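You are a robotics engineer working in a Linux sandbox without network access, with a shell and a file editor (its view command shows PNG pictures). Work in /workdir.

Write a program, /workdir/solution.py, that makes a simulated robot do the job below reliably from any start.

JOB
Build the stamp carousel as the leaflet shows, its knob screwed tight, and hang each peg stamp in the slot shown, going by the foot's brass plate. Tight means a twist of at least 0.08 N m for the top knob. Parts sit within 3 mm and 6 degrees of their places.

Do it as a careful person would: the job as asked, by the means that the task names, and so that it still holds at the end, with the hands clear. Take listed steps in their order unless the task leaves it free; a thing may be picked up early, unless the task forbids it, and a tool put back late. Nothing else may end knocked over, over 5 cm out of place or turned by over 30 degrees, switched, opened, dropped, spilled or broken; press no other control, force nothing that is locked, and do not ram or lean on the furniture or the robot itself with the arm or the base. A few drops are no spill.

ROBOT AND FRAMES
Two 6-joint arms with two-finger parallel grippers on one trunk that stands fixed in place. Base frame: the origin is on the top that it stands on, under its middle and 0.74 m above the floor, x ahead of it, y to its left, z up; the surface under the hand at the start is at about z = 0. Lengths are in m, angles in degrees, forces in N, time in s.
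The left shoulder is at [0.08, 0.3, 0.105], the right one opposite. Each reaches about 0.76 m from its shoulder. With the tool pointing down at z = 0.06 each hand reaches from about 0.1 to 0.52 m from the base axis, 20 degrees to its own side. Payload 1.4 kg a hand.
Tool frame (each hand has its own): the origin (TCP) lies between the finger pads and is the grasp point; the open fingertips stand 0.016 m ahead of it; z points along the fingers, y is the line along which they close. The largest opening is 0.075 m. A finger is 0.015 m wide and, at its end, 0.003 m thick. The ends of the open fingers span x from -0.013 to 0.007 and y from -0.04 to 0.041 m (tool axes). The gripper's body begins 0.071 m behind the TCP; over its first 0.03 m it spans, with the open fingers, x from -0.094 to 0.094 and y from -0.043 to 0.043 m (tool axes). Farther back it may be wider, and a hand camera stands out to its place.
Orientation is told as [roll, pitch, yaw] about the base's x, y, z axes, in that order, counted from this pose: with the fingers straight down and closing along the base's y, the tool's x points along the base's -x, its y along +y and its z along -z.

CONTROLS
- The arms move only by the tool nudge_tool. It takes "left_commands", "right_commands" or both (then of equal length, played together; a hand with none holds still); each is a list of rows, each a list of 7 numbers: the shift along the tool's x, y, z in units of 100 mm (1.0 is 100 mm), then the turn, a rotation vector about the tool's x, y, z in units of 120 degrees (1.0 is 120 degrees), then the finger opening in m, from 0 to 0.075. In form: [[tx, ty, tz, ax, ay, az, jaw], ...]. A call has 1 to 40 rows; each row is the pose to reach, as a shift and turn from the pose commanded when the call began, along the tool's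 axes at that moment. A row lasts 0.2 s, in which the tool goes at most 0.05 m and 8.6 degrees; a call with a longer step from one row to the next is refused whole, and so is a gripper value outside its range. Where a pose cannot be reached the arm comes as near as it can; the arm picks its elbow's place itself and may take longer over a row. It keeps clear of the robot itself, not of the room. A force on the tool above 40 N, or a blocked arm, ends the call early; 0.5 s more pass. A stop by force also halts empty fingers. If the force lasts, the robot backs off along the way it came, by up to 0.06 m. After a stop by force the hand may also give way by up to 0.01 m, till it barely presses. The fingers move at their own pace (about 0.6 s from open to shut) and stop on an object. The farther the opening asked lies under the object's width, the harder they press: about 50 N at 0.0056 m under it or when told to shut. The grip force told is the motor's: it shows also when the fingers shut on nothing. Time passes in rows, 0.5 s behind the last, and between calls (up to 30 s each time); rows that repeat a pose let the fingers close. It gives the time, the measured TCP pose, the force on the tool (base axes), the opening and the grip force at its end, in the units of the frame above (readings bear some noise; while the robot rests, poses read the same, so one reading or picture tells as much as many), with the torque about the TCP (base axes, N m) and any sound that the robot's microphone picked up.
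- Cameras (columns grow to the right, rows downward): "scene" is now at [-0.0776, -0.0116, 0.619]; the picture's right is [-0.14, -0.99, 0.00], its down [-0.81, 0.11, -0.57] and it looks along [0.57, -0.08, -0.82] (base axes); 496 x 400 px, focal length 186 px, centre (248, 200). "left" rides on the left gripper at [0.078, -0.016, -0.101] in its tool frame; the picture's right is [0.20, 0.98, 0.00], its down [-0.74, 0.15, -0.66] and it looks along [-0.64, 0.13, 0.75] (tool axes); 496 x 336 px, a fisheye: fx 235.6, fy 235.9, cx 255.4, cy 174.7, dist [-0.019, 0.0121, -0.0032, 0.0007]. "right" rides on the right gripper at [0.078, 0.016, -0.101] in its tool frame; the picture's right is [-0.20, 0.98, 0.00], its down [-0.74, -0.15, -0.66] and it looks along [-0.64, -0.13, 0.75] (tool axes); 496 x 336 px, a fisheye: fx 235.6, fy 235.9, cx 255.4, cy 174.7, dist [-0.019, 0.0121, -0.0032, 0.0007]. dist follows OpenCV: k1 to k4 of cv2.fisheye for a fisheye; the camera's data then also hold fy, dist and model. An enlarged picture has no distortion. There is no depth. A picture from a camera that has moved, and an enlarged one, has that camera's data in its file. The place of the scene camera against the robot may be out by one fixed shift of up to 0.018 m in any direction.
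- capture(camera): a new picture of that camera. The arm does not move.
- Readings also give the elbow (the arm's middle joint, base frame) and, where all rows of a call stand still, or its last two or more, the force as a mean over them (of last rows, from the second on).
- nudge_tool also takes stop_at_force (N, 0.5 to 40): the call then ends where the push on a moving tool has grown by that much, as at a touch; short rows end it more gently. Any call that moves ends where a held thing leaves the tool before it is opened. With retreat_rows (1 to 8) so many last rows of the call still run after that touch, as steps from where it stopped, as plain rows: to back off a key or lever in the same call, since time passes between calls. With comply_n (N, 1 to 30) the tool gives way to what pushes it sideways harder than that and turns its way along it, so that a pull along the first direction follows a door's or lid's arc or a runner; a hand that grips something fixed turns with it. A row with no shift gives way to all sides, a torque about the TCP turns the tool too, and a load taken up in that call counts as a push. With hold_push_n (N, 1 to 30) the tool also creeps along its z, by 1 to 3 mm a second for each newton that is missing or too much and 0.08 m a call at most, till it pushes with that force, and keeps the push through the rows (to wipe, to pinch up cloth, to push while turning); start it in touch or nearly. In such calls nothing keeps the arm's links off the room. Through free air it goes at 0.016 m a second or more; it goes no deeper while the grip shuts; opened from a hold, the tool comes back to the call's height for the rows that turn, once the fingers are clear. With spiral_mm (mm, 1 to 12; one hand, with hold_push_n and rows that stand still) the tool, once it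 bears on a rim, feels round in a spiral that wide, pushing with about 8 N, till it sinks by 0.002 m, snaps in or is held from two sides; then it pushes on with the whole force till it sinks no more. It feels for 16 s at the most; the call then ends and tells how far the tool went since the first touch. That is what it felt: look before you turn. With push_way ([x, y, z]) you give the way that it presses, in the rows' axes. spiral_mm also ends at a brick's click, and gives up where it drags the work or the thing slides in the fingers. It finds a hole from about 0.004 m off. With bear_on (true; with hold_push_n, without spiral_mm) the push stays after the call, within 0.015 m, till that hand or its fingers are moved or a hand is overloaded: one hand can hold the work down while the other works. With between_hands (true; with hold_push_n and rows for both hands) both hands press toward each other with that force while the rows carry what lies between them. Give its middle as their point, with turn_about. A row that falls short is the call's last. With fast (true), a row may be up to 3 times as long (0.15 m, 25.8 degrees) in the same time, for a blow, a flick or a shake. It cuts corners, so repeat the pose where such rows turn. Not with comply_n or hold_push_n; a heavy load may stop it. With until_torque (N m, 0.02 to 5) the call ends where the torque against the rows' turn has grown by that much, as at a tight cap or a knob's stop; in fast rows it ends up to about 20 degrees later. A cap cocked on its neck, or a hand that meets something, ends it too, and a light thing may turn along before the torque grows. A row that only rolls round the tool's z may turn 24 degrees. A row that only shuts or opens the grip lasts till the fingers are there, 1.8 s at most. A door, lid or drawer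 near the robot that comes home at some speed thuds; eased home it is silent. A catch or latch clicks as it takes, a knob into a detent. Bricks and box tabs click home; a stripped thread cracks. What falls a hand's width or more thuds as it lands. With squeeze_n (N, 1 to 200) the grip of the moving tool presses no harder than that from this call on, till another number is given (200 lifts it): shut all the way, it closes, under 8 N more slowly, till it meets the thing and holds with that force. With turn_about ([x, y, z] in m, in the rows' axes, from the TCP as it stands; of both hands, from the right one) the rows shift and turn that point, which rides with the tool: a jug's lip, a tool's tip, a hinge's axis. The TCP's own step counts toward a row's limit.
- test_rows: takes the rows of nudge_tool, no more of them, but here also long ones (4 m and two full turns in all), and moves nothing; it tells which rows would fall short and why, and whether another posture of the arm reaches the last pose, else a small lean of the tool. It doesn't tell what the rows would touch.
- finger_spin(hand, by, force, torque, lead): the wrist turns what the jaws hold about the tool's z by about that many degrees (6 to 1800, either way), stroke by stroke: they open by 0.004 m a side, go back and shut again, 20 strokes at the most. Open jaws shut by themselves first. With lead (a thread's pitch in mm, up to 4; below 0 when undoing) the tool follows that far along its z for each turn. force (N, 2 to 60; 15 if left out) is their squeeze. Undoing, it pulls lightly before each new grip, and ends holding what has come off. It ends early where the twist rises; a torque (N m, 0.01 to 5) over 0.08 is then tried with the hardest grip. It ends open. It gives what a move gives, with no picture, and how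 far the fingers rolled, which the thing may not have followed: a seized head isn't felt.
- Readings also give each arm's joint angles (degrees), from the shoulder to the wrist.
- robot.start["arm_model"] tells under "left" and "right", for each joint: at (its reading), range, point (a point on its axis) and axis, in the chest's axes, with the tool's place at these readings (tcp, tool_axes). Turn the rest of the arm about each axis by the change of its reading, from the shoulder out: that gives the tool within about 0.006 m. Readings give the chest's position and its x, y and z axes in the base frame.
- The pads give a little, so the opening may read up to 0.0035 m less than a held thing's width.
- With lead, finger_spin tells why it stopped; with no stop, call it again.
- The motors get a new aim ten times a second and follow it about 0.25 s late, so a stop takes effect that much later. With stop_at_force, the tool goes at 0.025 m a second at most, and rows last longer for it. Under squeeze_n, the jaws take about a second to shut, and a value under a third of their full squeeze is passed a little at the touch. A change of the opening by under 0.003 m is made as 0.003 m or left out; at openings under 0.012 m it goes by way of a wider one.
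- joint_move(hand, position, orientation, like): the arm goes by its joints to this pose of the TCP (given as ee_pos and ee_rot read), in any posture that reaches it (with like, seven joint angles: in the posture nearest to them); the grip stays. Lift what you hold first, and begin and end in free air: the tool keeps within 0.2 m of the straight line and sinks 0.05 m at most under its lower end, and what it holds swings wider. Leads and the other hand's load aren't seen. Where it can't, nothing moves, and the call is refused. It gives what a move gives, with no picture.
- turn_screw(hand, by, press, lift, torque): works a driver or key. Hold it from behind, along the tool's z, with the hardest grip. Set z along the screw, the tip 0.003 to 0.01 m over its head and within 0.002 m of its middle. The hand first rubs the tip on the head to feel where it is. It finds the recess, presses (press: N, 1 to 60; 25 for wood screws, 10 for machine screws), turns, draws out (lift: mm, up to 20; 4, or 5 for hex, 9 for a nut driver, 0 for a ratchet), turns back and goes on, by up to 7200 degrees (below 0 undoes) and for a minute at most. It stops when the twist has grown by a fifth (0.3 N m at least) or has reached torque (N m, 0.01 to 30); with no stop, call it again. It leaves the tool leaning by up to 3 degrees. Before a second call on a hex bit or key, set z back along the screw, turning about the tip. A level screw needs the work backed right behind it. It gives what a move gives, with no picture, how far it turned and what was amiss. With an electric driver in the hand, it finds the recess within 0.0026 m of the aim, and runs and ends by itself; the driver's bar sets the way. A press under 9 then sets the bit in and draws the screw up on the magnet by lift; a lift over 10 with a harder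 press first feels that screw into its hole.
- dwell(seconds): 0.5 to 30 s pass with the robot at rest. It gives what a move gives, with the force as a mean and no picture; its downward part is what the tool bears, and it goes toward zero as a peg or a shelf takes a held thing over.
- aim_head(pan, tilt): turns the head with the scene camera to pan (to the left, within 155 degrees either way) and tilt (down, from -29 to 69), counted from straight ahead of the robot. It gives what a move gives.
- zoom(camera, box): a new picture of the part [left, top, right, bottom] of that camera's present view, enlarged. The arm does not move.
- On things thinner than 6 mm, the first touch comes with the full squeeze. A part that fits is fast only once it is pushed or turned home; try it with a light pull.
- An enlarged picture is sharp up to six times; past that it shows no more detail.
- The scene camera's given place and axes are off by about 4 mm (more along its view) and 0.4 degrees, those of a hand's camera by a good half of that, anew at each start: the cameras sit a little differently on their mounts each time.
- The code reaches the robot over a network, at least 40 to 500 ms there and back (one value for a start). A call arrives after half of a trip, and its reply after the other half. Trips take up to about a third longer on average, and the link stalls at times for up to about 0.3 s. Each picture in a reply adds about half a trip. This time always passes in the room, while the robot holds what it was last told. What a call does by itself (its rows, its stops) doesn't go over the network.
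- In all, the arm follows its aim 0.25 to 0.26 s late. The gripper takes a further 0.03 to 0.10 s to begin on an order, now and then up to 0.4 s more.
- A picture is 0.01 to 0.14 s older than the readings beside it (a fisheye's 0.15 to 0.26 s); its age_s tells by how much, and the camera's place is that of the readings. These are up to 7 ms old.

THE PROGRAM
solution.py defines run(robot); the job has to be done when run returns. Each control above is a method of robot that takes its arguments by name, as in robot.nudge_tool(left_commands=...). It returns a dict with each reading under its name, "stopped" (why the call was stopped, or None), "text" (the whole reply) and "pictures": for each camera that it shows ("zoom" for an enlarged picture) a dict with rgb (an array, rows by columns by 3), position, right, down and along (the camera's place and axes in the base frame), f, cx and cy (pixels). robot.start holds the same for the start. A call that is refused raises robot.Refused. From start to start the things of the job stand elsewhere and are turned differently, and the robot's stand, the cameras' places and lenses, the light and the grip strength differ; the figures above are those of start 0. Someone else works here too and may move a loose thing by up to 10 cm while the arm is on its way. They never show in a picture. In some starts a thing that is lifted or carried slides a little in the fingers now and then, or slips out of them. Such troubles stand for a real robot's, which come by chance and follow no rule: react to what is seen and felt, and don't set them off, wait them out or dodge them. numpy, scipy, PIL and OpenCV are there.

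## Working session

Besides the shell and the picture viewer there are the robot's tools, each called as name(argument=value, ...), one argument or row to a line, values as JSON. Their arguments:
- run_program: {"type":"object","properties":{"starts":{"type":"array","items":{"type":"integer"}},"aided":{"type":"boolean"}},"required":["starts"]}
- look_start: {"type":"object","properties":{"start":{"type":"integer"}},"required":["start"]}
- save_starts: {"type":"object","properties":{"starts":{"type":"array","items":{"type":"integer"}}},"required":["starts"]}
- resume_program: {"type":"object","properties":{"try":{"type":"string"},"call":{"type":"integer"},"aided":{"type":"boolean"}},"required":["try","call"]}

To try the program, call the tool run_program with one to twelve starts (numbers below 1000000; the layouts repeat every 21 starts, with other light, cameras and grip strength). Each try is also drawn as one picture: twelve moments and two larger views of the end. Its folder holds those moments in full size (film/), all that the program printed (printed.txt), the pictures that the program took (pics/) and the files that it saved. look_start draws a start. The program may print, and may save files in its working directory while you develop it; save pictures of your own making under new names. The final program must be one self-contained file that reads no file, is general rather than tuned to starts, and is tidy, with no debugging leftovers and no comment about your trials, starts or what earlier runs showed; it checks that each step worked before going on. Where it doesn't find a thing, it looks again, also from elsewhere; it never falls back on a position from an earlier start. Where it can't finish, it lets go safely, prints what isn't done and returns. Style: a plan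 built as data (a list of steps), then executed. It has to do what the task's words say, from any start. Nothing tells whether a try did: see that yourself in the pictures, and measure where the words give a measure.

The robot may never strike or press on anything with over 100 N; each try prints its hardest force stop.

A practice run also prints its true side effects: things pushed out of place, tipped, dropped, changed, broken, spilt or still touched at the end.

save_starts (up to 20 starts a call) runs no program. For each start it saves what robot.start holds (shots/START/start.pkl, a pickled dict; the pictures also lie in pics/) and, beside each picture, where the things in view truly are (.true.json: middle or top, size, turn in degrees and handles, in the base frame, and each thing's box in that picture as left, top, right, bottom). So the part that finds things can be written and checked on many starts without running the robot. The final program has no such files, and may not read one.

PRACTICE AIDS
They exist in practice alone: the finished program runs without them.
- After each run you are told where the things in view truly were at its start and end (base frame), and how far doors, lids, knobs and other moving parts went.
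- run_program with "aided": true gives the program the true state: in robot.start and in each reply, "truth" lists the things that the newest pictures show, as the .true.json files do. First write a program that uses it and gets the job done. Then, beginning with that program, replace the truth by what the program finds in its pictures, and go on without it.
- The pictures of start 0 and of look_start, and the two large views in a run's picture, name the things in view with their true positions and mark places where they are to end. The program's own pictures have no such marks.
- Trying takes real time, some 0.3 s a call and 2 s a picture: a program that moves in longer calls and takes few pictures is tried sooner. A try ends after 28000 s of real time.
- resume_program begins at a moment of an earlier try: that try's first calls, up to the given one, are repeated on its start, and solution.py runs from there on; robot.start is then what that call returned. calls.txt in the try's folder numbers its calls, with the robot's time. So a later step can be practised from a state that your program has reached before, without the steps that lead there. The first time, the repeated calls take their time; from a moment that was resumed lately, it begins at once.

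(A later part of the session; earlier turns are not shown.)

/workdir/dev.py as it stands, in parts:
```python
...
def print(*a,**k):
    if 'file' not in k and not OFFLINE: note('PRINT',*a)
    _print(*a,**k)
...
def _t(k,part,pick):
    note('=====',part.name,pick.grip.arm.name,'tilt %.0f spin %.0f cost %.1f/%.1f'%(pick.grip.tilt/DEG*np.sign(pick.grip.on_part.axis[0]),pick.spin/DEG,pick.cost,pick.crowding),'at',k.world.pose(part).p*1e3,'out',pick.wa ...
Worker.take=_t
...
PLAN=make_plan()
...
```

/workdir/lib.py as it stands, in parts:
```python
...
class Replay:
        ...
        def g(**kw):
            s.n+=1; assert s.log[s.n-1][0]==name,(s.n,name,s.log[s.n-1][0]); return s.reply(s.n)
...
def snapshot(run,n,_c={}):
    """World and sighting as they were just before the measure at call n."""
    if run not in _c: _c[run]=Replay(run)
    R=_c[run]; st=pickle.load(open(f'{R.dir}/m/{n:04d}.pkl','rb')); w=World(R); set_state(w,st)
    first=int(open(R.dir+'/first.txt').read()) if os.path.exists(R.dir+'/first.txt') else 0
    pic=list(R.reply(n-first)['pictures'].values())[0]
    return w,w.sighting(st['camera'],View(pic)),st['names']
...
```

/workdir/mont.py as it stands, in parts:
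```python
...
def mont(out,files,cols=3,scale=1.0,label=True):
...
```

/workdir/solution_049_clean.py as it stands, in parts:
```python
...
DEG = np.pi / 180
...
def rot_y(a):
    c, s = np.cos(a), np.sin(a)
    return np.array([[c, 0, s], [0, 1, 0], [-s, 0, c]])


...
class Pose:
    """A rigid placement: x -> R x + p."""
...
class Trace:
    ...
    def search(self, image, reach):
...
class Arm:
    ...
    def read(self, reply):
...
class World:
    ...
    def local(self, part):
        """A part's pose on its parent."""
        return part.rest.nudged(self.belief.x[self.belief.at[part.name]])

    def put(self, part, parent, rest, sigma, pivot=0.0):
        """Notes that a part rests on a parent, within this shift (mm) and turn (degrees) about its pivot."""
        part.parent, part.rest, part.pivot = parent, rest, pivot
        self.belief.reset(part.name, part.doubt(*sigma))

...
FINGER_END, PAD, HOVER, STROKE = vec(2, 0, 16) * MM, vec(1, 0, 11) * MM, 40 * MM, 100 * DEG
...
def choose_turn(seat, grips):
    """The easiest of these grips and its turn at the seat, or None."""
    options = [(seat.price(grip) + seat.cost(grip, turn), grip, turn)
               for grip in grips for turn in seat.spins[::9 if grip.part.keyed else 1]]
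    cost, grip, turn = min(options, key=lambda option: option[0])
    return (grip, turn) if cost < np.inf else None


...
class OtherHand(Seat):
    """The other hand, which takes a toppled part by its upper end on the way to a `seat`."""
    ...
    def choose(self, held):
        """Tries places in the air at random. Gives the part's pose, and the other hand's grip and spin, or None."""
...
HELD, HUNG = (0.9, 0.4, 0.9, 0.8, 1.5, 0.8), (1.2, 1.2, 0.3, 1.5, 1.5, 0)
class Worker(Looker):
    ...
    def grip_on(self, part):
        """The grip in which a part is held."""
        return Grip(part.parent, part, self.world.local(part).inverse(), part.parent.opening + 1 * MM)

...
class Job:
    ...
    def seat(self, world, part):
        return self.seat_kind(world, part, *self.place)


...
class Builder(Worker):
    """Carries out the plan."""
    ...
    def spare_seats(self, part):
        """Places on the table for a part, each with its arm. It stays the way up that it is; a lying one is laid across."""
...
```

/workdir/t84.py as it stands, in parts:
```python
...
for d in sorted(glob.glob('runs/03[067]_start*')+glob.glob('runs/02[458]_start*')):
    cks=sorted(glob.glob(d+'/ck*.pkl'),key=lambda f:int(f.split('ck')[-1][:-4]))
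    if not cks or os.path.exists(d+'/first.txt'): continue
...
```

```bash
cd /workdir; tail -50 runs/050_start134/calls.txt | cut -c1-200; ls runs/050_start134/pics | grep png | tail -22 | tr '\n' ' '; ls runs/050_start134
```

```text
445 814.7 s nudge_tool
446 816.7 s nudge_tool
447 823.3 s nudge_tool
448 823.6 s capture
449 824.2 s zoom
450 825.9 s nudge_tool
451 826.2 s zoom
452 827.9 s nudge_tool
453 829.7 s nudge_tool
454 830.0 s zoom
455 832.1 s nudge_tool
456 833.7 s nudge_tool
457 835.7 s nudge_tool
458 836.0 s capture
459 836.8 s zoom
460 840.8 s nudge_tool
461 841.1 s capture
462 843.7 s nudge_tool
463 844.0 s zoom
464 846.0 s nudge_tool
465 847.4 s nudge_tool
466 848.8 s nudge_tool
467 850.8 s nudge_tool
468 852.8 s nudge_tool
469 857.4 s nudge_tool
470 857.7 s capture
471 858.3 s zoom
472 860.2 s nudge_tool
473 860.5 s zoom
474 863.2 s nudge_tool
475 863.5 s zoom
476 867.8 s nudge_tool
477 868.1 s zoom
478 872.5 s nudge_tool
479 876.5 s nudge_tool
480 876.9 s zoom
481 881.2 s nudge_tool
482 885.2 s nudge_tool
483 885.5 s zoom
484 889.8 s nudge_tool
485 893.8 s nudge_tool
486 894.1 s zoom
487 898.4 s nudge_tool
488 902.5 s nudge_tool
489 902.8 s zoom
490 909.3 s nudge_tool
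491 914.5 s nudge_tool
492 920.1 s nudge_tool
493 921.7 s nudge_tool
494 924.0 s nudge_tool
477_zoom.png 484_zoom.png 486_zoom.png 488_left.png 490_zoom.png 497_left.png 498_zoom.png 500_zoom.png 503_zoom.png 507_left.png 508_zoom.png 510_left.png 512_zoom.png 519_left.png 520_zoom.png 523_zoom.png 525_zoom.png 527_zoom.png 530_zoom.png 533_zoom.png 536_zoom.png 539_zoom.png calls.txt
film
film.png
pics
printed.txt
solution.py
```

View /workdir/runs/050_start134/film.png

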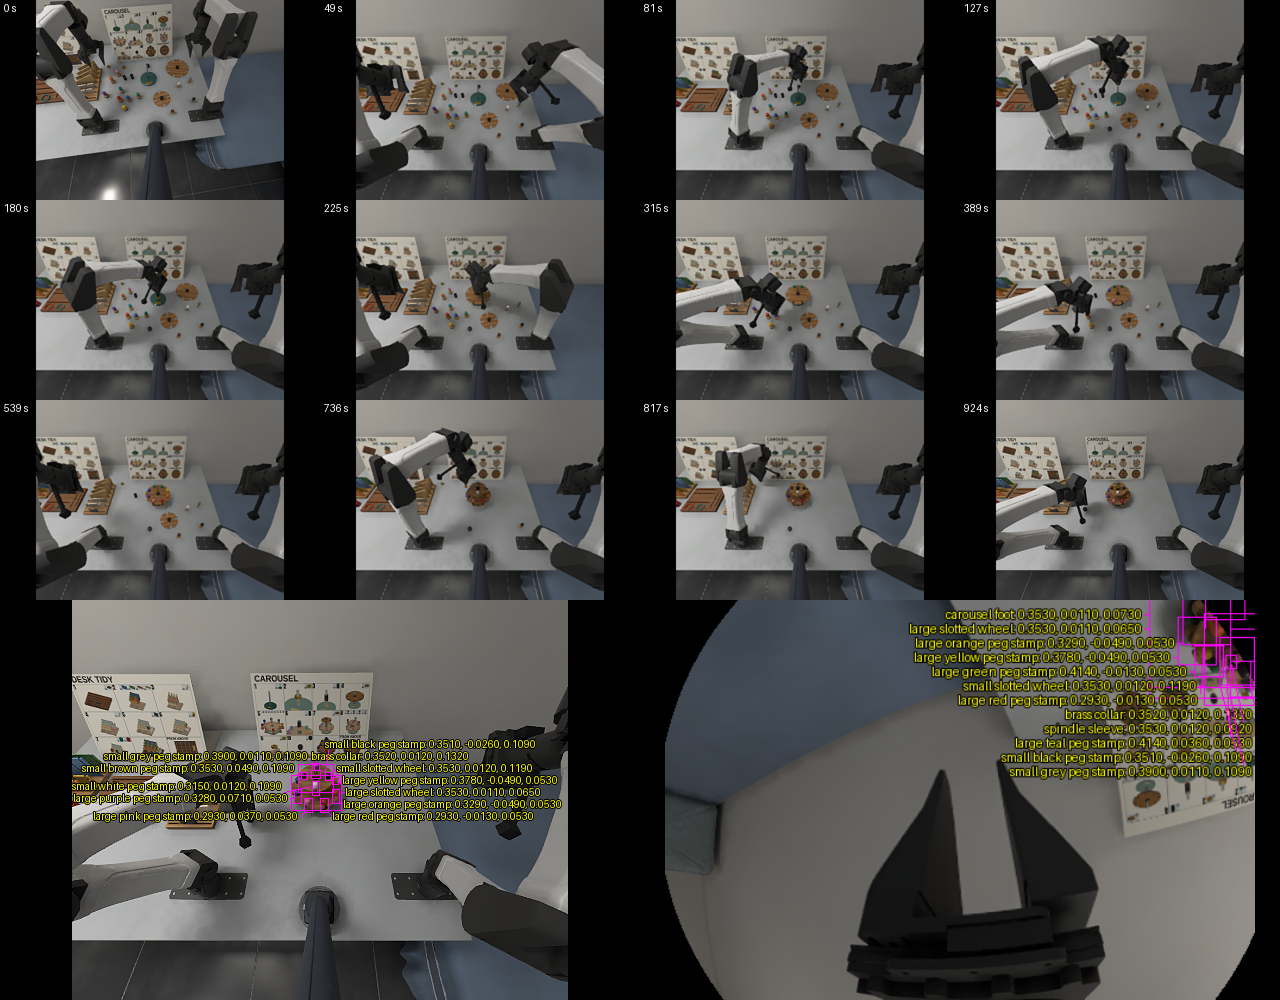

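```bash
cd /workdir && p=runs/050_start134/pics; python3 - <<'EOF'
import cv2,numpy as np
from mont import mont
ims=[]
for n in (512,520,523,525,527,530,533,536,539):
    im=cv2.imread(f'runs/050_start134/pics/{n}_zoom.png'); im=(255*(im/255.)**0.55).astype('u1'); cv2.putText(im,str(n),(3,16),0,0.6,(0,255,255),1); ims.append(im)
mont('o.png',ims,3,0.85)
EOF
cat src/k_moves.py | head -5; grep -n "class StudSeat" -A32 src/j_grips.py; grep -n "^def choose_turn" -A28 src/j_grips.py; grep -n "class TableSeat" -A22 src/j_grips.py
```

```text
# ---------------------------------------------------------------- moving

SETTLED = np.repeat([1.5 * MM, 0.6 * DEG], 3)


170:class StudSeat(SpindleSeat):
171-    """The threaded stud on the spindle's top. A spin is that at which a stroke of the knob begins."""
172-    tilts = (26, 30, 34, 22)
173-
174-    def cost(self, grip, spin):
175-        balls, seated = hand_balls(grip.arm, grip.wide), self.foot @ self.home
176-        way = [(seated, spin - STROKE), (seated, spin - STROKE / 2), (seated, spin), (self.over, spin)]
177-        return unease(grip.arm, [(self.space, grip.tool(*place), balls) for place in way])
178-
179-
180-class SlotSeat(Seat):
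181-    """A wheel's slot. Its frame is that of a stamp hanging there, with x pointing out of the slot."""
182-    tilts = (22, 30, 14, 6, 36, -4, -14, -24)
183-
184-    def __init__(self, world, part, wheel, number):
185-        slots, first, radius = SLOTS[wheel]
186-        size, angle = DIM[part.kind], first + number * 2 * np.pi / slots
187-        self.parent, self.neck = world.parts[wheel], size['z3'] * MM
188-        self.home = Pose(radius * level(angle) + (DIM[wheel]['t'] * MM - self.neck) * UP, rot_z(angle))
189-        self.rim = DIM[wheel]['R'] * MM - radius
190-        self.entry = self.rim + (size['R'] + 4) * MM
191-        self.wheel, self.skin, self.space = world.pose(self.parent), skin_points(part), Space(world, [part])
192-        self.axes, self.over = self.wheel.R @ self.home.R, self.wheel @ self.at(0, HOVER)
193-
194-    def at(self, out, up):
195-        return self.home @ Pose([out, 0, up])
196-
197-    def landings(self, part):
198-        """Where a stamp that falls in the slot can stay hanging."""
199-        return [self.at(out, 0) for out in vec(0, 6, 12) * MM]
200-
201-    def blockers(self):
202-        """The loose parts that stand in the stamp's way into the slot."""
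124:def choose_turn(seat, grips):
125-    """The easiest of these grips and its turn at the seat, or None."""
126-    options = [(seat.price(grip) + seat.cost(grip, turn), grip, turn)
127-               for grip in grips for turn in seat.spins[::9 if grip.part.keyed else 1]]
128-    cost, grip, turn = min(options, key=lambda option: option[0])
129-    return (grip, turn) if cost < np.inf else None
130-
131-
132-class Seat:
133-    """A place for a part: `home` on its `parent`. It tells what a grip costs there, at each of its `spins`."""
134-    spins, best_tilt = SPINS, 22
135-
136-    def blockers(self):
137-        return []
138-
139-    def price(self, grip):
140-        """The hand's camera sees best from low down, with the fingers leaning away from it."""
141-        return ((grip.tilt / DEG - self.best_tilt) / 14) ** 2 + 4 * (grip.on_part.R[2, 0] > 0)
142-
143-
144-class SpindleSeat(Seat):
145-    """A place on the spindle, at a height above the table."""
146-    tilts, best_tilt = (28, 34, 22, 38, 16), 26
147-
148-    def __init__(self, world, part, height):
149-        self.parent, self.height, self.home = world.foot, height, Pose(height * UP)
150-        self.space, self.foot = Space(world, [part]), world.pose(world.foot)
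151-        self.over = self.foot.shifted((SPINDLE_TOP + 0.016) * UP)
152-
218:class TableSeat(Seat):
219-    """A free place on the table."""
220-    tilts = (22, 30, 14, 6, 36, -4, -14, -24, -34, -42)
221-
222-    def __init__(self, space, home):
223-        self.parent, self.space, self.home, self.spins = None, space, home, SPINS if abs(home.axis[2]) > 0.95 else SPINS[:1]
224-
225-    def price(self, grip):
226-        return super().price(grip) if upright(self.home) else 4.0 * grip.by_ends
227-
228-    def cost(self, grip, spin):
229-        balls, way = hand_balls(grip.arm, grip.wide), [self.home.shifted(up * UP) for up in (0, 0.02, grip.hover)]
230-        return unease(grip.arm, [(self.space, grip.tool(pose, spin), balls) for pose in way])
231-
232-
233-class OtherHand(Seat):
234-    """The other hand, which takes a toppled part by its upper end on the way to a `seat`."""
235-    spins, tilts = SPINS[:1], (22, 30, 14)
236-
237-    def __init__(self, world, part, seat):
238-        self.world, self.part, self.space = world, part, Space(world, [part])
239-        grips = [grip_from_above(arm, part, tilt * DEG) for arm in world.arms.values() for tilt in seat.tilts[:3]]
240-        self.takers = [(min([seat.cost(grip, spin) for spin in seat.spins] + [30]) + seat.price(grip), grip) for grip in grips]
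```

View /workdir/o.png

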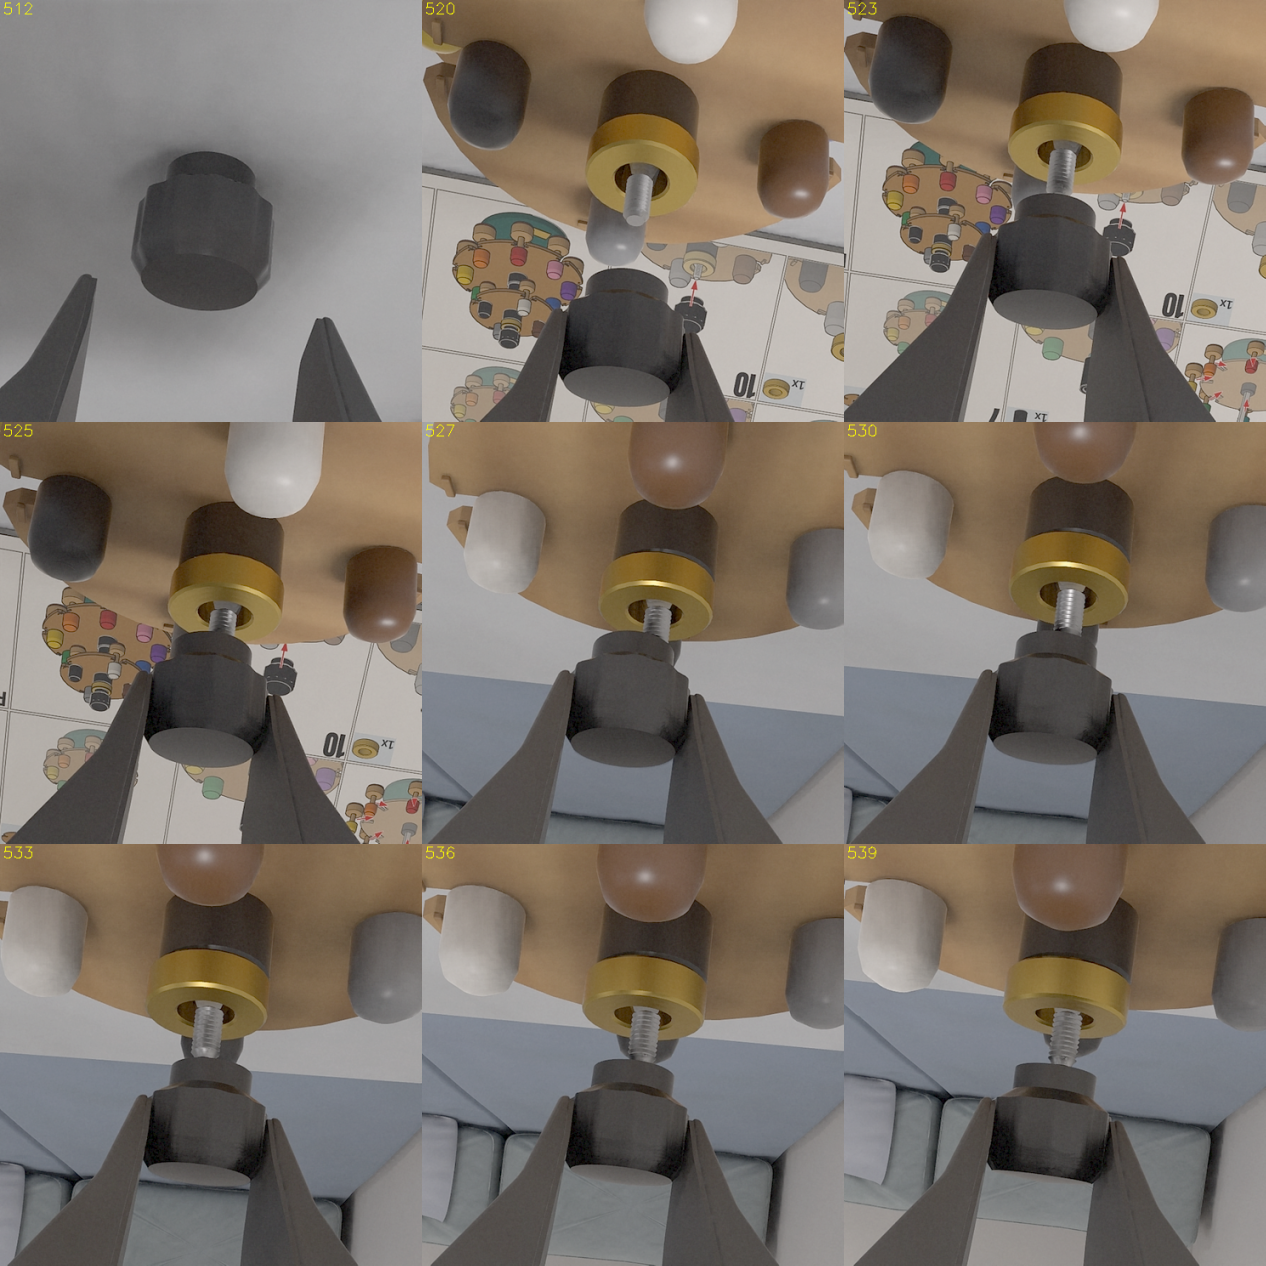

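```bash
cd /workdir && cat src/k_moves.py; sed -n 1,123p src/j_grips.py
```

```text
# ---------------------------------------------------------------- moving

SETTLED = np.repeat([1.5 * MM, 0.6 * DEG], 3)


def row(command, aim, jaw):
    twist = command.twist_to(aim)
    return [float(v) for v in (*(twist[:3] @ command.R / 0.1), *(twist[3:] @ command.R / (120 * DEG)), jaw)]


class Mover:
    """Moves the arms by their true poses."""

    def __init__(self, world):
        self.world, self.arms = world, list(world.arms.values())

    def load(self, arm):
        return next((part for part in self.world.parts.values() if part.held and part.parent is arm), None)

    def other(self, arm):
        return self.arms[arm is self.arms[0]]

    def bulk(self, arm, opening=0):
        """Balls for a hand as it is now, with its load, or opened farther."""
        part = self.load(arm)
        return hand_balls(arm, max(arm.opening, opening), part and (part, self.world.local(part)))

    def play(self, arm, aims, **options):
        """Plays aims, poses as the robot should come to read them, as rows. Returns why it was stopped, if it was."""
        before, commands = arm.reading, [aim.nudged(-arm.droop) for aim in aims]
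        rows = [row(arm.command, command, arm.jaw) for command in commands]
        reply = self.world.call('nudge_tool', **{arm.name + '_commands': rows}, **options)
        stopped = reply['stopped'] or ('the arm fell short of a pose' if 'out of reach' in reply['text'] else None)
        arm.command = arm.reading.nudged(-arm.droop) if stopped else commands[-1]
        gone = before.twist_to(arm.reading)
        self.world.belief.fade(arm.name + ' play', 0.95 * np.exp(-norm(gone[:3]) / 0.1 - norm(gone[3:]) / (30 * DEG)), PLAY)
        part = self.load(arm)
        if part and stopped:
            self.world.call('dwell', seconds=1.0)
        if part and arm.opening < arm.held_width - 5 * MM:
            self.world.lose(part)
            arm.way_back = [arm.pose.shifted(HOVER * UP)]
            raise Trouble(f'{part.name} has slipped out of the fingers')
        return stopped

    def aims_along(self, arm, legs, pace):
        """Aims that take the tool along legs (lists of true poses), pausing after each. `pace` is a row's length."""
        aims, q, lag, turn_pace = [arm.aim], arm.joints, arm.lag, 7.5 * DEG * min(1, pace / 0.012)
        for leg in legs:
            joints = [arm.joints_for(pose) for pose in leg]
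            if min(joint_margin(angles) for angles in joints) < -0.5 * DEG:
                raise Trouble('a pose is out of reach')
            if abs(joints[-1][0] - q[0]) > 0.04 * DEG:
                lag = -np.sign(joints[-1][0] - q[0]) * BACKLASH
            poses = aims[-1:] + [arm.chain(angles + vec(arm.lag - lag, 0, 0, 0, 0, 0))[0] for angles in joints]
            steps = [a.twist_to(b) for a, b in zip(poses, poses[1:])]
            total = np.r_[0, np.cumsum([max(norm(step[:3]) / pace, norm(step[3:]) / turn_pace, 1e-6) for step in steps])]
            for at in np.linspace(0, total[-1], int(np.ceil(total[-1])) + 1)[1:]:
                k = min(np.searchsorted(total, at), len(steps)) - 1
                aims.append(poses[k].nudged(steps[k] * (at - total[k]) / (total[k + 1] - total[k])))
            aims.append(aims[-1])
            q = joints[-1]
        return aims[1:] + aims[-1:]

    def follow(self, arm, legs, pace=0.03, free=False):
        """Takes the tool along legs and learns how far it rests from its command; in `free` air a large miss counts in full."""
        aims = self.aims_along(arm, legs, pace)
        for first in range(0, len(aims), 40):
            stopped = self.play(arm, aims[first:first + 40])
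            if stopped:
                raise Trouble(stopped)
        miss = arm.aim.twist_to(arm.reading)
        if norm(miss[:3]) > 12 * MM and arm.force > 12:
            arm.way_back = arm.way_back or [arm.pose.shifted(HOVER * UP)]
            raise Trouble('the hand has met something')
        arm.droop += 0.45 * miss.clip(-SETTLED, SETTLED) + free * (miss - miss.clip(-1.5 * SETTLED, 1.5 * SETTLED))

    def glide(self, arm, *goals, pace=0.012):
        """Straight moves from goal to goal. Returns how far the tool stays behind the last."""
        stops = [arm.pose, *goals]
        way = unit(stops[-1].p - stops[-2].p)
        self.follow(arm, [line(a, b) for a, b in zip(stops, stops[1:])], pace)
        return way @ (goals[-1].p - arm.pose.p)

    def settle(self, arm, goal, within, axes=np.eye(3)):
        """Corrects the tool till it is within these distances of the goal along these axes."""
        for _ in range(3):
            miss = arm.pose.twist_to(goal)
            if np.all(np.abs(miss[:3] @ axes) < within) and norm(miss[3:]) < 1.2 * DEG:
                break
            self.glide(arm, goal, pace=0.006)

    def set_jaw(self, arm, opening, **options):
        arm.jaw = opening
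        self.play(arm, [arm.aim] * 3, **options)

    def way_to(self, arm, goal, opening=0):
        """The legs of a way to a pose that is clear of all things, or None. It may need a sidestep or a detour."""
        balls, loaded, other = self.bulk(arm, opening), bool(self.load(arm)), self.other(arm)
        space = Space(self.world, balls=placed(self.bulk(other), other.pose))
        for step in chain([[]], sidesteps(space, arm, arm.pose, balls)):
            for detour in [], [self.parking(arm)]:
                stops = [step[-1] if step else arm.pose, *detour, goal]
                stages = [route(space, arm, start, end, balls, loaded) for start, end in zip(stops, stops[1:])]
                if None not in stages:
                    return sum(stages, [step] if step else [])
        return None

    def travel(self, arm, goal, opening=0):
        arm.target, legs = goal, self.way_to(arm, goal, opening)
        if legs is None:
            raise Trouble('there is no clear way')
        arm.jaw, arm.way_back = opening or arm.jaw, []
        if legs:
            self.follow(arm, legs, free=True)

    def back_out(self, arm):
        """Leaves a tight place by the way that was noted for it, first letting go of what is not to be carried."""
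        if arm.jaw == 0 and not self.load(arm):
            self.set_jaw(arm, min(arm.opening + 0.01, OPEN))
        way, arm.way_back = arm.way_back, []
        joints = [raised(arm, pose.shifted(-1 * MM * UP), pose.p[2]) for pose in way]
        way = [arm.pose_at(q) for q in joints if q is not None]
        if way:
            self.glide(arm, *way, pace=0.008)

    def parking(self, arm):
        """Where a hand waits: out at its side, but with a load well over the table."""
        place = vec(0.28, 0.23, 0.15) if self.load(arm) else vec(0.22, 0.36, 0.25)
        return Pose(place * [1, arm.side, 1], tool_axes(10 * DEG * arm.side, 35 * DEG))

    def parked(self, arm):
        return norm(arm.pose.p - self.parking(arm).p) < 0.02

    def park(self, arm):
        """Takes a hand to where it waits. The other one goes first if it is in the way."""
        if not self.parked(arm):
            if self.way_to(arm, self.parking(arm)) is None:
                self.travel(self.other(arm), self.parking(self.other(arm)))
            self.travel(arm, self.parking(arm))

    def park_both(self):
        for arm in sorted(self.arms, key=lambda arm: (len(arm.mishaps), abs(arm.pose.p[1]))):
            self.park(arm)
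# ---------------------------------------------------------------- choosing how to hold a part

FINGER_END, PAD, HOVER, STROKE = vec(2, 0, 16) * MM, vec(1, 0, 11) * MM, 40 * MM, 100 * DEG
SPINS, PUSH, STAND_OFF = np.arange(36) * 10 * DEG, 42 * MM, 14 * MM
# For each kind of part: its width where it is held, and how far above its underside the fingers end.
HOLD = dict(collar=(26, 1.0), sleeve=(20.6, 23), lwheel=(23.6, 6), swheel=(23.6, 6), knob=(26.2, 9),
            lstamp=(19.8, 35.5), sstamp=(17.2, 30))
# For a part that lies on its side: its width and the distance from its underside at the places where it can be held.
HOLD_ACROSS = dict(collar=[(26, 1)], sleeve=[(20.6, 7), (20.6, 28)], knob=[(25.8, 7), (25.8, 15)],
                   lstamp=[(27.8, 7), (19.8, 41)], sstamp=[(20, 5), (17.2, 35)])


class Grip:
    """One arm's way to hold a part; `on_part` is the tool's pose in the part's frame."""

    def __init__(self, arm, part, on_part, width):
        self.arm, self.part, self.on_part = arm, part, on_part
        self.height, self.pivot, self.tilt = on_part(FINGER_END)[2], on_part(PAD)[2], angle_between(on_part.axis, -UP)
        self.width, self.wide, self.ajar = width, width + 0.015, width + 0.009
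        self.from_above, self.by_ends = self.tilt < 46 * DEG, abs(on_part.R[2, 1]) > 0.7
        self.hover = max(HOVER, FLIGHT_FLOOR - (self.height if self.from_above else 0.005))

    def tool(self, pose, spin):
        """The tool's pose for the part at `pose`, turned by `spin` about the part's axis."""
        return pose @ Pose(R=rot_z(spin)) @ self.on_part

    def spin_on(self, pose):
        """The spin that the hand now has on the part at `pose`."""
        return rotvec(self.tool(pose, 0).R.T @ self.arm.pose.R) @ self.on_part.R[2]

    def arc(self, pose, first, last):
        """Tool poses from one spin to another, the short way round."""
        return [self.tool(pose, first + wrap(last - first) * share) for share in np.linspace(0, 1, 21)[1:]]


def grip_from_above(arm, part, tilt):
    width, height = vec(*HOLD[part.kind]) * MM
    height += max(5 * MM * np.sin(tilt), -9 * MM * np.sin(tilt))
    return Grip(arm, part, Pose(height * UP, tool_axes(0, tilt)) @ Pose(-FINGER_END), width)


def on_end(part, pose):
    """Whether a part stands on one of its ends. A wheel counts as standing even where it leans."""
    return part.keyed or abs(pose.axis[2]) > 0.95


def grips_on_table(arm, part, pose, tilts):
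    """The grips on a part as it stands, leans or lies. The last two are held across, or a lying one by its two ends."""
    if on_end(part, pose):
        grips = [grip_from_above(arm, part, tilt * DEG) for tilt in tilts]
        return grips if upright(pose) else [Grip(arm, part, on_its_head(part) @ grip.on_part, grip.width) for grip in grips]
    holds = [(width * MM, along * MM, 0) for width, along in HOLD_ACROSS.get(part.kind, ())]
    holds += [(2 * part.middle, part.middle, np.pi / 2)] * int(abs(pose.axis[2]) < 0.3)
    return [Grip(arm, part, pose.inverse() @ Pose(pose(along * UP), tool_axes(yaw + way, tilt * DEG)) @ Pose(-PAD), width)
            for width, along, way in holds for yaw in azimuth(pose.axis) + vec(0, np.pi)
            for tilt in (-24, -15, -4, 8, 20, 32, 42)]


def unease(arm, checks):
    """The cost of a move [(space, tool pose, balls)]: nearness to things, limits, and poses that went wrong."""
    margin, strain, reach, gaps, palm = np.pi, 0.0, 0.0, {}, PALM_BALLS[arm.side]
    for _, pose, _ in checks:
        q = arm.joints_for(pose)
        margin = min(margin, joint_margin(q))
        if margin < 2.5 * DEG or spare_reach(q) < 12 * MM or (pose(palm[:, :3])[:, 2] - palm[:, 3]).min() < 10 * MM:
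            return np.inf
        stretch = max(0, 0.06 - spare_reach(q))
        strain = max(strain, ((q[4] - np.pi / 2) / (50 * DEG)) ** 2 + (q[5] / (100 * DEG)) ** 2 + (stretch / 0.015) ** 2)
    for space, pose, balls in checks:
        gaps[space] = np.minimum(gaps.get(space, 1.0), space.room(arm, pose, balls)[1:])
        if gaps[space].min() < 0.8 * MM:
            return np.inf
        reach = max(reach, space.outreach(pose, balls))
    crowding = sum(np.sum((np.maximum(0, 12 - gap / MM) / 3.5) ** 2) for gap in gaps.values())
    repeats = sum(5 * np.exp(-(norm(twist[3:]) / (25 * DEG)) ** 2 - (norm(twist[:2]) / 0.05) ** 2)
                  for twist in map(pose.twist_to, arm.mishaps))
    return crowding + repeats + (max(0, 12 - margin / DEG) / 4) ** 2 + (max(0, reach / MM - 15) / 10) ** 2 + 0.5 * strain


class Pick:
    """A way to take a part: the grip, its spin about the part, and a sideways shift before the lift.

    `cost` is that of the whole move, `crowding` that of the taking alone.
    """

    def __init__(self, cost, crowding, grip, spin, way_out):
        self.cost, self.crowding, self.grip, self.spin, self.way_out = cost, crowding, grip, spin, way_out


def way_out(world, part, space):
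    """A sideways shift after which the part can be lifted straight up."""
    pose, skin = world.pose(part), skin_points(part)
    away = unit((pose.p - world.pose(world.foot).p) * [1, 1, 0])
    shifts = [0 * UP] + [length * rot_z(angle * DEG) @ away
                         for length in (0.008, 0.016, 0.028, 0.042) for angle in (0, 40, -40) if not caught(pose)]
    room = [min(space.gaps(pose.shifted(shift + up * UP), skin)[1:].min() for up in (0.003, 0.02, HOVER, 0.06))
            for shift in shifts]
    return shifts[int(np.argmax(np.minimum(room, 0.005)))]


def choose_pick(world, part, seat, arms):
    """The easiest way to take the part from the table so that it can go to its seat, or None."""
    space, pose, best = Space(world, [part]), world.pose(part), Pick(1e3, 0, None, 0, 0 * UP)
    out, spins = way_out(world, part, space), SPINS if on_end(part, pose) else SPINS[:1]
    for arm in arms:
        for grip in grips_on_table(arm, part, pose, seat.tilts):
            spread, shut = hand_balls(arm, grip.wide), hand_balls(arm, grip.width)
            tools = [grip.tool(pose, spin) for spin in spins]
            way = [(up * UP, spread) for up in (0, 0.012, 0.025, grip.hover)]
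            way += [(out + up * UP, shut) for up in (0.003, HOVER) if out.any()]
            picks = np.array([unease(arm, [(space, tool.shifted(shift), balls) for shift, balls in way]) for tool in tools])
            price = seat.price(grip) if picks.min() < best.cost else np.inf
            if picks.min() + price < best.cost:
                screening = vec(*(space.screening(tool(arm.mount.p) + 0.016 * UP, pose(grip.pivot * UP)) for tool in tools))
                costs = (picks + 2 * screening)[:, None] + [seat.cost(grip, spin) for spin in seat.spins] + price
                if part.keyed:
                    costs[np.abs(wrap(spins[:, None] - seat.spins, np.pi / 2)) > DEG] = np.inf
                if costs.min() < best.cost:
                    k = costs.min(1).argmin()
                    best = Pick(costs.min(), picks[k], grip, spins[k], out)
    return best if best.grip else None
```

```bash
cd /workdir && grep -n "^def spare_places" -A22 src/*.py | cut -d- -f3- ; sed -n 152,168p src/j_grips.py; cat lib.py | head -50; cat t89.py
```

```text
src/j_grips.py:304:def spare_places(world, part, arm, count=3):
    """Roomy places on the table, away from the carousel and within easy reach of the arm, the best first."""
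    space, foot = Space(world, [part]), world.pose(world.foot).p
    places = table_grid(((0.14, 0.49), (-0.28, 0.29)), 0.01).reshape(-1, 3)
    room = (np.linalg.norm(places[:, None, :2] - space.rows[:, :2], axis=2) - space.rows[:, 6]).min(1)
    room = np.minimum(room, np.linalg.norm(places - foot, axis=1) - 0.135) - part.radius
    stretch = np.abs(np.linalg.norm((places - arm.shoulder)[:, :2], axis=1) - 0.3)
    score = np.where(room > 0.012, np.minimum(room, 0.055) - 0.5 * np.maximum(stretch - 0.06, 0), -np.inf)
    for _ in range(count):
        if score.max() > -np.inf:
            best = places[score.argmax()]
            score[np.linalg.norm(places - best, axis=1) < 0.05] = -np.inf
            yield best

    def landings(self, part):
        """Where a part that falls onto the spindle can come to rest: on its seat, or caught at the top."""
        cocked = [Pose(141 * MM * UP, rot(37 * DEG * level(angle))) @ Pose(-part.middle * UP) for angle in SPINS[::3]]
        return [self.home] + dict(collar=cocked, sleeve=[], knob=[Pose(143 * MM * UP)]).get(part.kind, [Pose(133 * MM * UP)])

    def lowest(self, grip):
        """How far down the hand can take the part before the spindle's top meets the gripper."""
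        return max(self.height + 1 * MM, SPINDLE_TOP + 7 * MM - grip.height - 78 * MM / np.cos(min(grip.tilt, 45 * DEG)))

    def price(self, grip):
        return super().price(grip) + ((self.lowest(grip) - self.height) / 0.025) ** 2

    def cost(self, grip, spin):
        balls, way = hand_balls(grip.arm, grip.ajar), (self.foot.shifted(self.lowest(grip) * UP), self.over)
        return unease(grip.arm, [(self.space, grip.tool(pose, spin), balls) for pose in way])

import os; os.environ['OMP_NUM_THREADS']='1'; os.environ['OPENBLAS_NUM_THREADS']='1'
import pickle,json,glob,sys,time
for f in sorted(glob.glob('/workdir/'+os.environ.get('SRC','src')+'/*.py')): exec(compile(open(f).read(),f,'exec'))
from mont import mont
exec(compile(open('/workdir/dev.py').read(),'dev.py','exec'))
np.set_printoptions(precision=2,suppress=True,linewidth=200)
U=np.repeat([1e3,57.3],3)
def truth(start):
    out={}
    for t in json.load(open(f'/workdir/shots/{start}/pics/000_scene.true.json'))['things']:
        n=t['name']; w=n.split()
        k='foot' if 'foot' in n else w[1] if 'collar' in n or 'sleeve' in n or 'stamp' in n else n[0]+'wheel'
        if k in('collar','sleeve'): k+='2' if k+'1' in out else '1'
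        out[k]=Pose([t['centre'][0],t['centre'][1],0],rot_z((t['yaw']-90)*DEG))
    return out
class Replay:
    class Refused(Exception): pass
    def __init__(s,run):
        s.dir=f'/workdir/runs/{run}'; s.log=pickle.load(open(s.dir+'/log.pkl','rb')); s.n=0
        files=iter(sorted((f for f in glob.glob(s.dir+'/pics/*.png') if not os.path.basename(f).startswith('000_')),key=lambda f:int(os.path.basename(f).split('_')[0])))
        files=list(files); extra=len(files)-sum(len(e[2]['pictures']) for e in s.log); files=iter(files[extra:] if 0<extra<=3 and os.path.exists(s.dir+'/first.txt') else files)
        s.files={(n+1,c):next(files,None) for n,e in enumerate(s.log) for c in e[2]['pictures']}
        f=s.dir+'/start.pkl'
        s.start=pickle.load(open(f if os.path.exists(f) else f'/workdir/shots/{run.split("start")[1]}/start.pkl','rb'))
    def reply(s,n):
        name,kw,r,_=s.log[n-1]; r=dict(r)
        r['pictures']={c:dict(p,rgb=cv2.imread(s.files[n,c])[:,:,::-1]) for c,p in r['pictures'].items()}
        return r
    def __getattr__(s,name):
        def g(**kw):
            s.n+=1; assert s.log[s.n-1][0]==name,(s.n,name,s.log[s.n-1][0]); return s.reply(s.n)
        return g
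def overlay(w,s,scale=1,gamma=0.7,label=False):
    view=s.view; im=(255*(view.rgb[:,:,::-1]/255.)**gamma).astype('u1'); im=cv2.resize(im,None,fx=scale,fy=scale,interpolation=cv2.INTER_CUBIC)
    x=w.belief.x; seen=set()
    for o in outlines(view,w.camera(s.camera,view,x)[0],{k:b[:2] for k,b in w.bodies(s.camera,x).items()}):
        if o.piece.material=='robot' or o.piece.kind=='rim': continue
        for p in o.uv[o.free]: cv2.circle(im,tuple(np.round(((p+.5)*scale-.5)*8).astype(int)),6,(0,255,0),-1,cv2.LINE_AA,3)
        if label and o.name not in seen: cv2.putText(im,o.name,tuple((o.uv.max(0)*scale).astype(int)),0,0.5,(0,255,255),1); seen.add(o.name)
    return im

def snapshot(run,n,_c={}):
    """World and sighting as they were just before the measure at call n."""
    if run not in _c: _c[run]=Replay(run)
    R=_c[run]; st=pickle.load(open(f'{R.dir}/m/{n:04d}.pkl','rb')); w=World(R); set_state(w,st)
    first=int(open(R.dir+'/first.txt').read()) if os.path.exists(R.dir+'/first.txt') else 0
    pic=list(R.reply(n-first)['pictures'].values())[0]
    return w,w.sighting(st['camera'],View(pic)),st['names']
def snaps(run): return sorted(int(os.path.basename(f)[:-4]) for f in glob.glob(f'/workdir/runs/{run}/m/*.pkl'))
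def verdicts(w,s,names,scale=1,gamma=0.6):
import sys,glob,os,json
# picture index -> call number for runs without dev logs
run=sys.argv[1]; lo,hi=int(sys.argv[2]),int(sys.argv[3])
calls=[l.split() for l in open(f'runs/{run}/calls.txt') if l[0].isdigit()]
files=sorted((f for f in glob.glob(f'runs/{run}/pics/*.png') if not os.path.basename(f).startswith('000_')),key=lambda f:int(os.path.basename(f).split('_')[0]))
pic=[c for c in calls if c[3] in('capture','zoom')]
extra=len(files)-len(pic); print(len(files),len(pic))
print(' '.join(f'{c[0]}@{c[1]}:{os.path.basename(f)[:-4]}' for c,f in zip(pic,files[extra:]) if lo<=float(c[1])<=hi))
```

```bash
cd /workdir && cat > t107.py <<'EOF'
import glob,re,sys
import numpy as np
for d in sorted(sum((glob.glob(f'runs/{r}_start*') for r in sys.argv[1:]),[])):
    try: L=open(d+'/dev.txt').read().split('\n')
    except FileNotFoundError: continue
    rows=[]
    for l in L:
        m=re.search(r'held knob .* onfoot=\[(.*?)\] lean=\[(.*?)\]',l)
        if m:
            p=np.array(m[1].split(),float); ln=np.array(m[2].split(),float)
            if p[2]<152 and np.hypot(*p[:2])<20: rows.append('(%.1f,%.1f|%.1f|%.0f)'%(*p,np.hypot(*ln)))
    t=[l for l in L if l.startswith('===== knob')]
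    print(d[5:].replace('_start',':'),' '.join(t[-1].split()[2:5:2]) if t else '',' '.join(rows))
EOF
python3 t107.py 040 042 045 | cut -c1-230
```

```text
040:73 right 22 
040:77 right 34 (0.3,-0.8|150.1|1) (0.5,-1.5|141.8|2) (-1.0,-0.3|141.7|3)
040:78 right 34 (-0.5,0.9|149.9|1) (0.0,-1.7|142.1|1) (-1.8,0.6|141.3|1)
040:79 left 30 (-0.4,-2.0|148.8|0) (-0.4,-0.2|142.3|2) (0.3,1.3|141.9|2)
040:81 left 34 (-0.9,-0.4|150.8|0) (-2.2,-0.2|141.8|2) (-0.1,1.7|141.6|2)
040:82 left 26 (0.5,0.1|149.7|1) (-0.8,-0.6|142.1|2) (-0.0,1.0|141.8|1)
040:83 right 34 (-0.2,-0.2|148.9|0) (0.5,-1.6|142.1|1) (-1.5,-0.4|141.8|3)
040:84 left 26 (0.4,-0.5|151.5|0) (-0.8,-0.3|142.2|1) (0.2,1.3|141.7|2)
042:41 right 34 (-0.2,0.5|149.7|0) (0.4,-1.6|142.9|2) (-1.5,0.2|141.7|2)
042:62 right 34 (0.1,-0.2|150.6|0) (0.2,-1.2|142.1|2) (-1.6,-0.2|141.6|2)
042:73 right 34 (-0.0,0.5|149.9|1) (0.0,-0.0|144.8|1) (-1.1,0.4|142.0|2)
042:77 right 34 (1.2,-0.6|150.2|1) (-0.2,-0.2|144.5|2) (-1.0,0.0|141.9|3)
042:85 left 34 (-1.4,-0.1|149.7|0) (-1.8,-0.2|141.9|3) (0.5,3.3|141.3|1)
042:86 right 26 (1.1,0.2|150.7|0) (-0.4,-1.3|141.9|1) (-0.8,0.4|141.9|2)
042:87 right 34 (-0.4,0.7|149.1|0) (0.0,-1.2|142.8|3) (-0.9,0.4|141.9|2)
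042:88 right 34 (-0.4,0.8|149.3|1) (-0.2,-0.4|144.5|1) (-1.4,0.2|141.7|2)
042:89 right 34 (-1.3,0.6|150.7|0) (-0.3,-1.6|141.9|1) (-1.9,0.5|141.6|2)
042:90 right 30 (-0.0,0.1|150.1|0) (0.5,-2.3|141.8|1) (-1.6,-0.5|141.7|3)
042:91 left 30 (0.5,-0.5|150.4|1) (-0.8,-0.1|142.0|2) (1.6,2.5|141.6|0)
042:92 left 34 (1.5,-0.1|149.5|0) (-0.4,0.3|144.7|1) (-0.2,1.3|141.5|1)
045:102 left 34 (-2.1,-1.5|149.0|1) (-0.3,0.4|144.5|1) (-0.2,2.0|141.5|2)
045:105 left 26 (-0.7,0.4|150.7|0) (-0.4,1.1|144.9|1) (1.6,-0.4|144.8|0) (-0.1,0.7|141.9|2)
045:106 left 34 (-0.1,-0.3|149.4|0) (-1.3,-0.0|142.0|2) (1.0,2.8|141.2|1)
045:107 left 30 (2.1,-0.1|149.8|0) (-1.2,0.4|143.3|2) (1.1,2.4|141.0|1)
045:108 right 34 (-0.0,0.4|150.8|0) (0.7,-1.7|142.0|1) (-1.2,-0.4|141.7|2)
045:109 right 34 (0.8,-0.3|149.7|0) (0.4,-0.9|142.3|2) (-1.6,0.6|141.8|1)
045:110 right 34 (-1.8,1.1|149.0|1) (-0.2,-1.8|141.8|2) (-1.5,-0.1|141.6|2)
045:111 right 30 (0.5,-0.4|150.2|0) (-0.4,-2.0|141.6|1) (-2.4,0.1|141.7|2)
045:112 left 30 (-0.3,0.5|150.6|0) (-0.7,-0.6|142.1|3) (1.5,2.3|141.4|0)
045:113 left 30 (0.2,0.3|149.1|1) (-1.4,-0.3|142.8|2) (0.1,0.9|141.8|2)
045:114 left 30 
045:115 right 34 (-0.7,0.5|148.9|1) (-0.0,-0.9|142.0|2) (-1.7,1.0|141.7|2)
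```

```bash
cd /workdir && grep -n "CHECKPOINT" runs/045_start113/dev.txt | tail -5; cat > t108.py <<'EOF'
from lib import *
run='045_start113'; R=Replay(run)
n=[int(l.split()[0]) for l in open(R.dir+'/dev.txt') if 'held knob' in l][1]
cks=sorted(int(os.path.basename(f)[2:-4]) for f in glob.glob(R.dir+'/ck*.pkl')); print(n,cks[-4:])
w,s,_=snapshot(run,n); k=Builder(w); part=w.parts['knob']; arm=part.parent; L=w.local(part); g0=k.grip_on(part)
job=PLAN[8][0]; seat=job.seat(w,part); print('tilt',g0.tilt/DEG)
for piv in range(-90,91,8):
    P=Pose(PAD)@Pose(R=rot_y(piv*DEG))@Pose(-PAD)@L
    w.put(part,arm,P,HELD,g0.pivot); g=k.grip_on(part)
    ok=[bool(choose_turn(seat_,[g])) for a,seat_ in k.spare_seats(part)]
    print(piv,'tilt %.0f'%(g.tilt/DEG),'stud',bool(choose_turn(seat,[g])) and g.from_above,'table',sum(ok),len(ok),'other hand',not g.from_above and bool(OtherHand(w,part,seat).choose(g)))
EOF
python3 t108.py
```

```text
471:CHECKPOINT 434 the inspection
495:CHECKPOINT 456 the upper collar
616:CHECKPOINT 575 the knob
620:CHECKPOINT 578 the inspection
622:CHECKPOINT 579 clearing the hands
49 [456, 575, 578, 579]
tilt 30.934170015061323
-90 tilt 59 stud False table 0 6 other hand False
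-82 tilt 51 stud False table 0 6 other hand False
-74 tilt 43 stud False table 0 3 other hand False
-66 tilt 35 stud False table 1 3 other hand False
-58 tilt 27 stud False table 2 3 other hand False
-50 tilt 19 stud False table 3 3 other hand False
-42 tilt 11 stud False table 3 3 other hand False
-34 tilt 3 stud False table 3 3 other hand False
-26 tilt 5 stud False table 3 3 other hand False
-18 tilt 13 stud False table 1 3 other hand False
-10 tilt 21 stud False table 1 3 other hand False
-2 tilt 29 stud True table 3 3 other hand False
6 tilt 37 stud True table 3 3 other hand False
14 tilt 45 stud True table 3 3 other hand False
22 tilt 53 stud False table 0 6 other hand False
30 tilt 61 stud False table 0 6 other hand False
38 tilt 69 stud False table 0 6 other hand False
46 tilt 77 stud False table 0 6 other hand False
54 tilt 85 stud False table 0 6 other hand False
62 tilt 93 stud False table 0 6 other hand False
70 tilt 101 stud False table 0 6 other hand False
78 tilt 109 stud False table 0 6 other hand False
86 tilt 117 stud False table 0 6 other hand False
```

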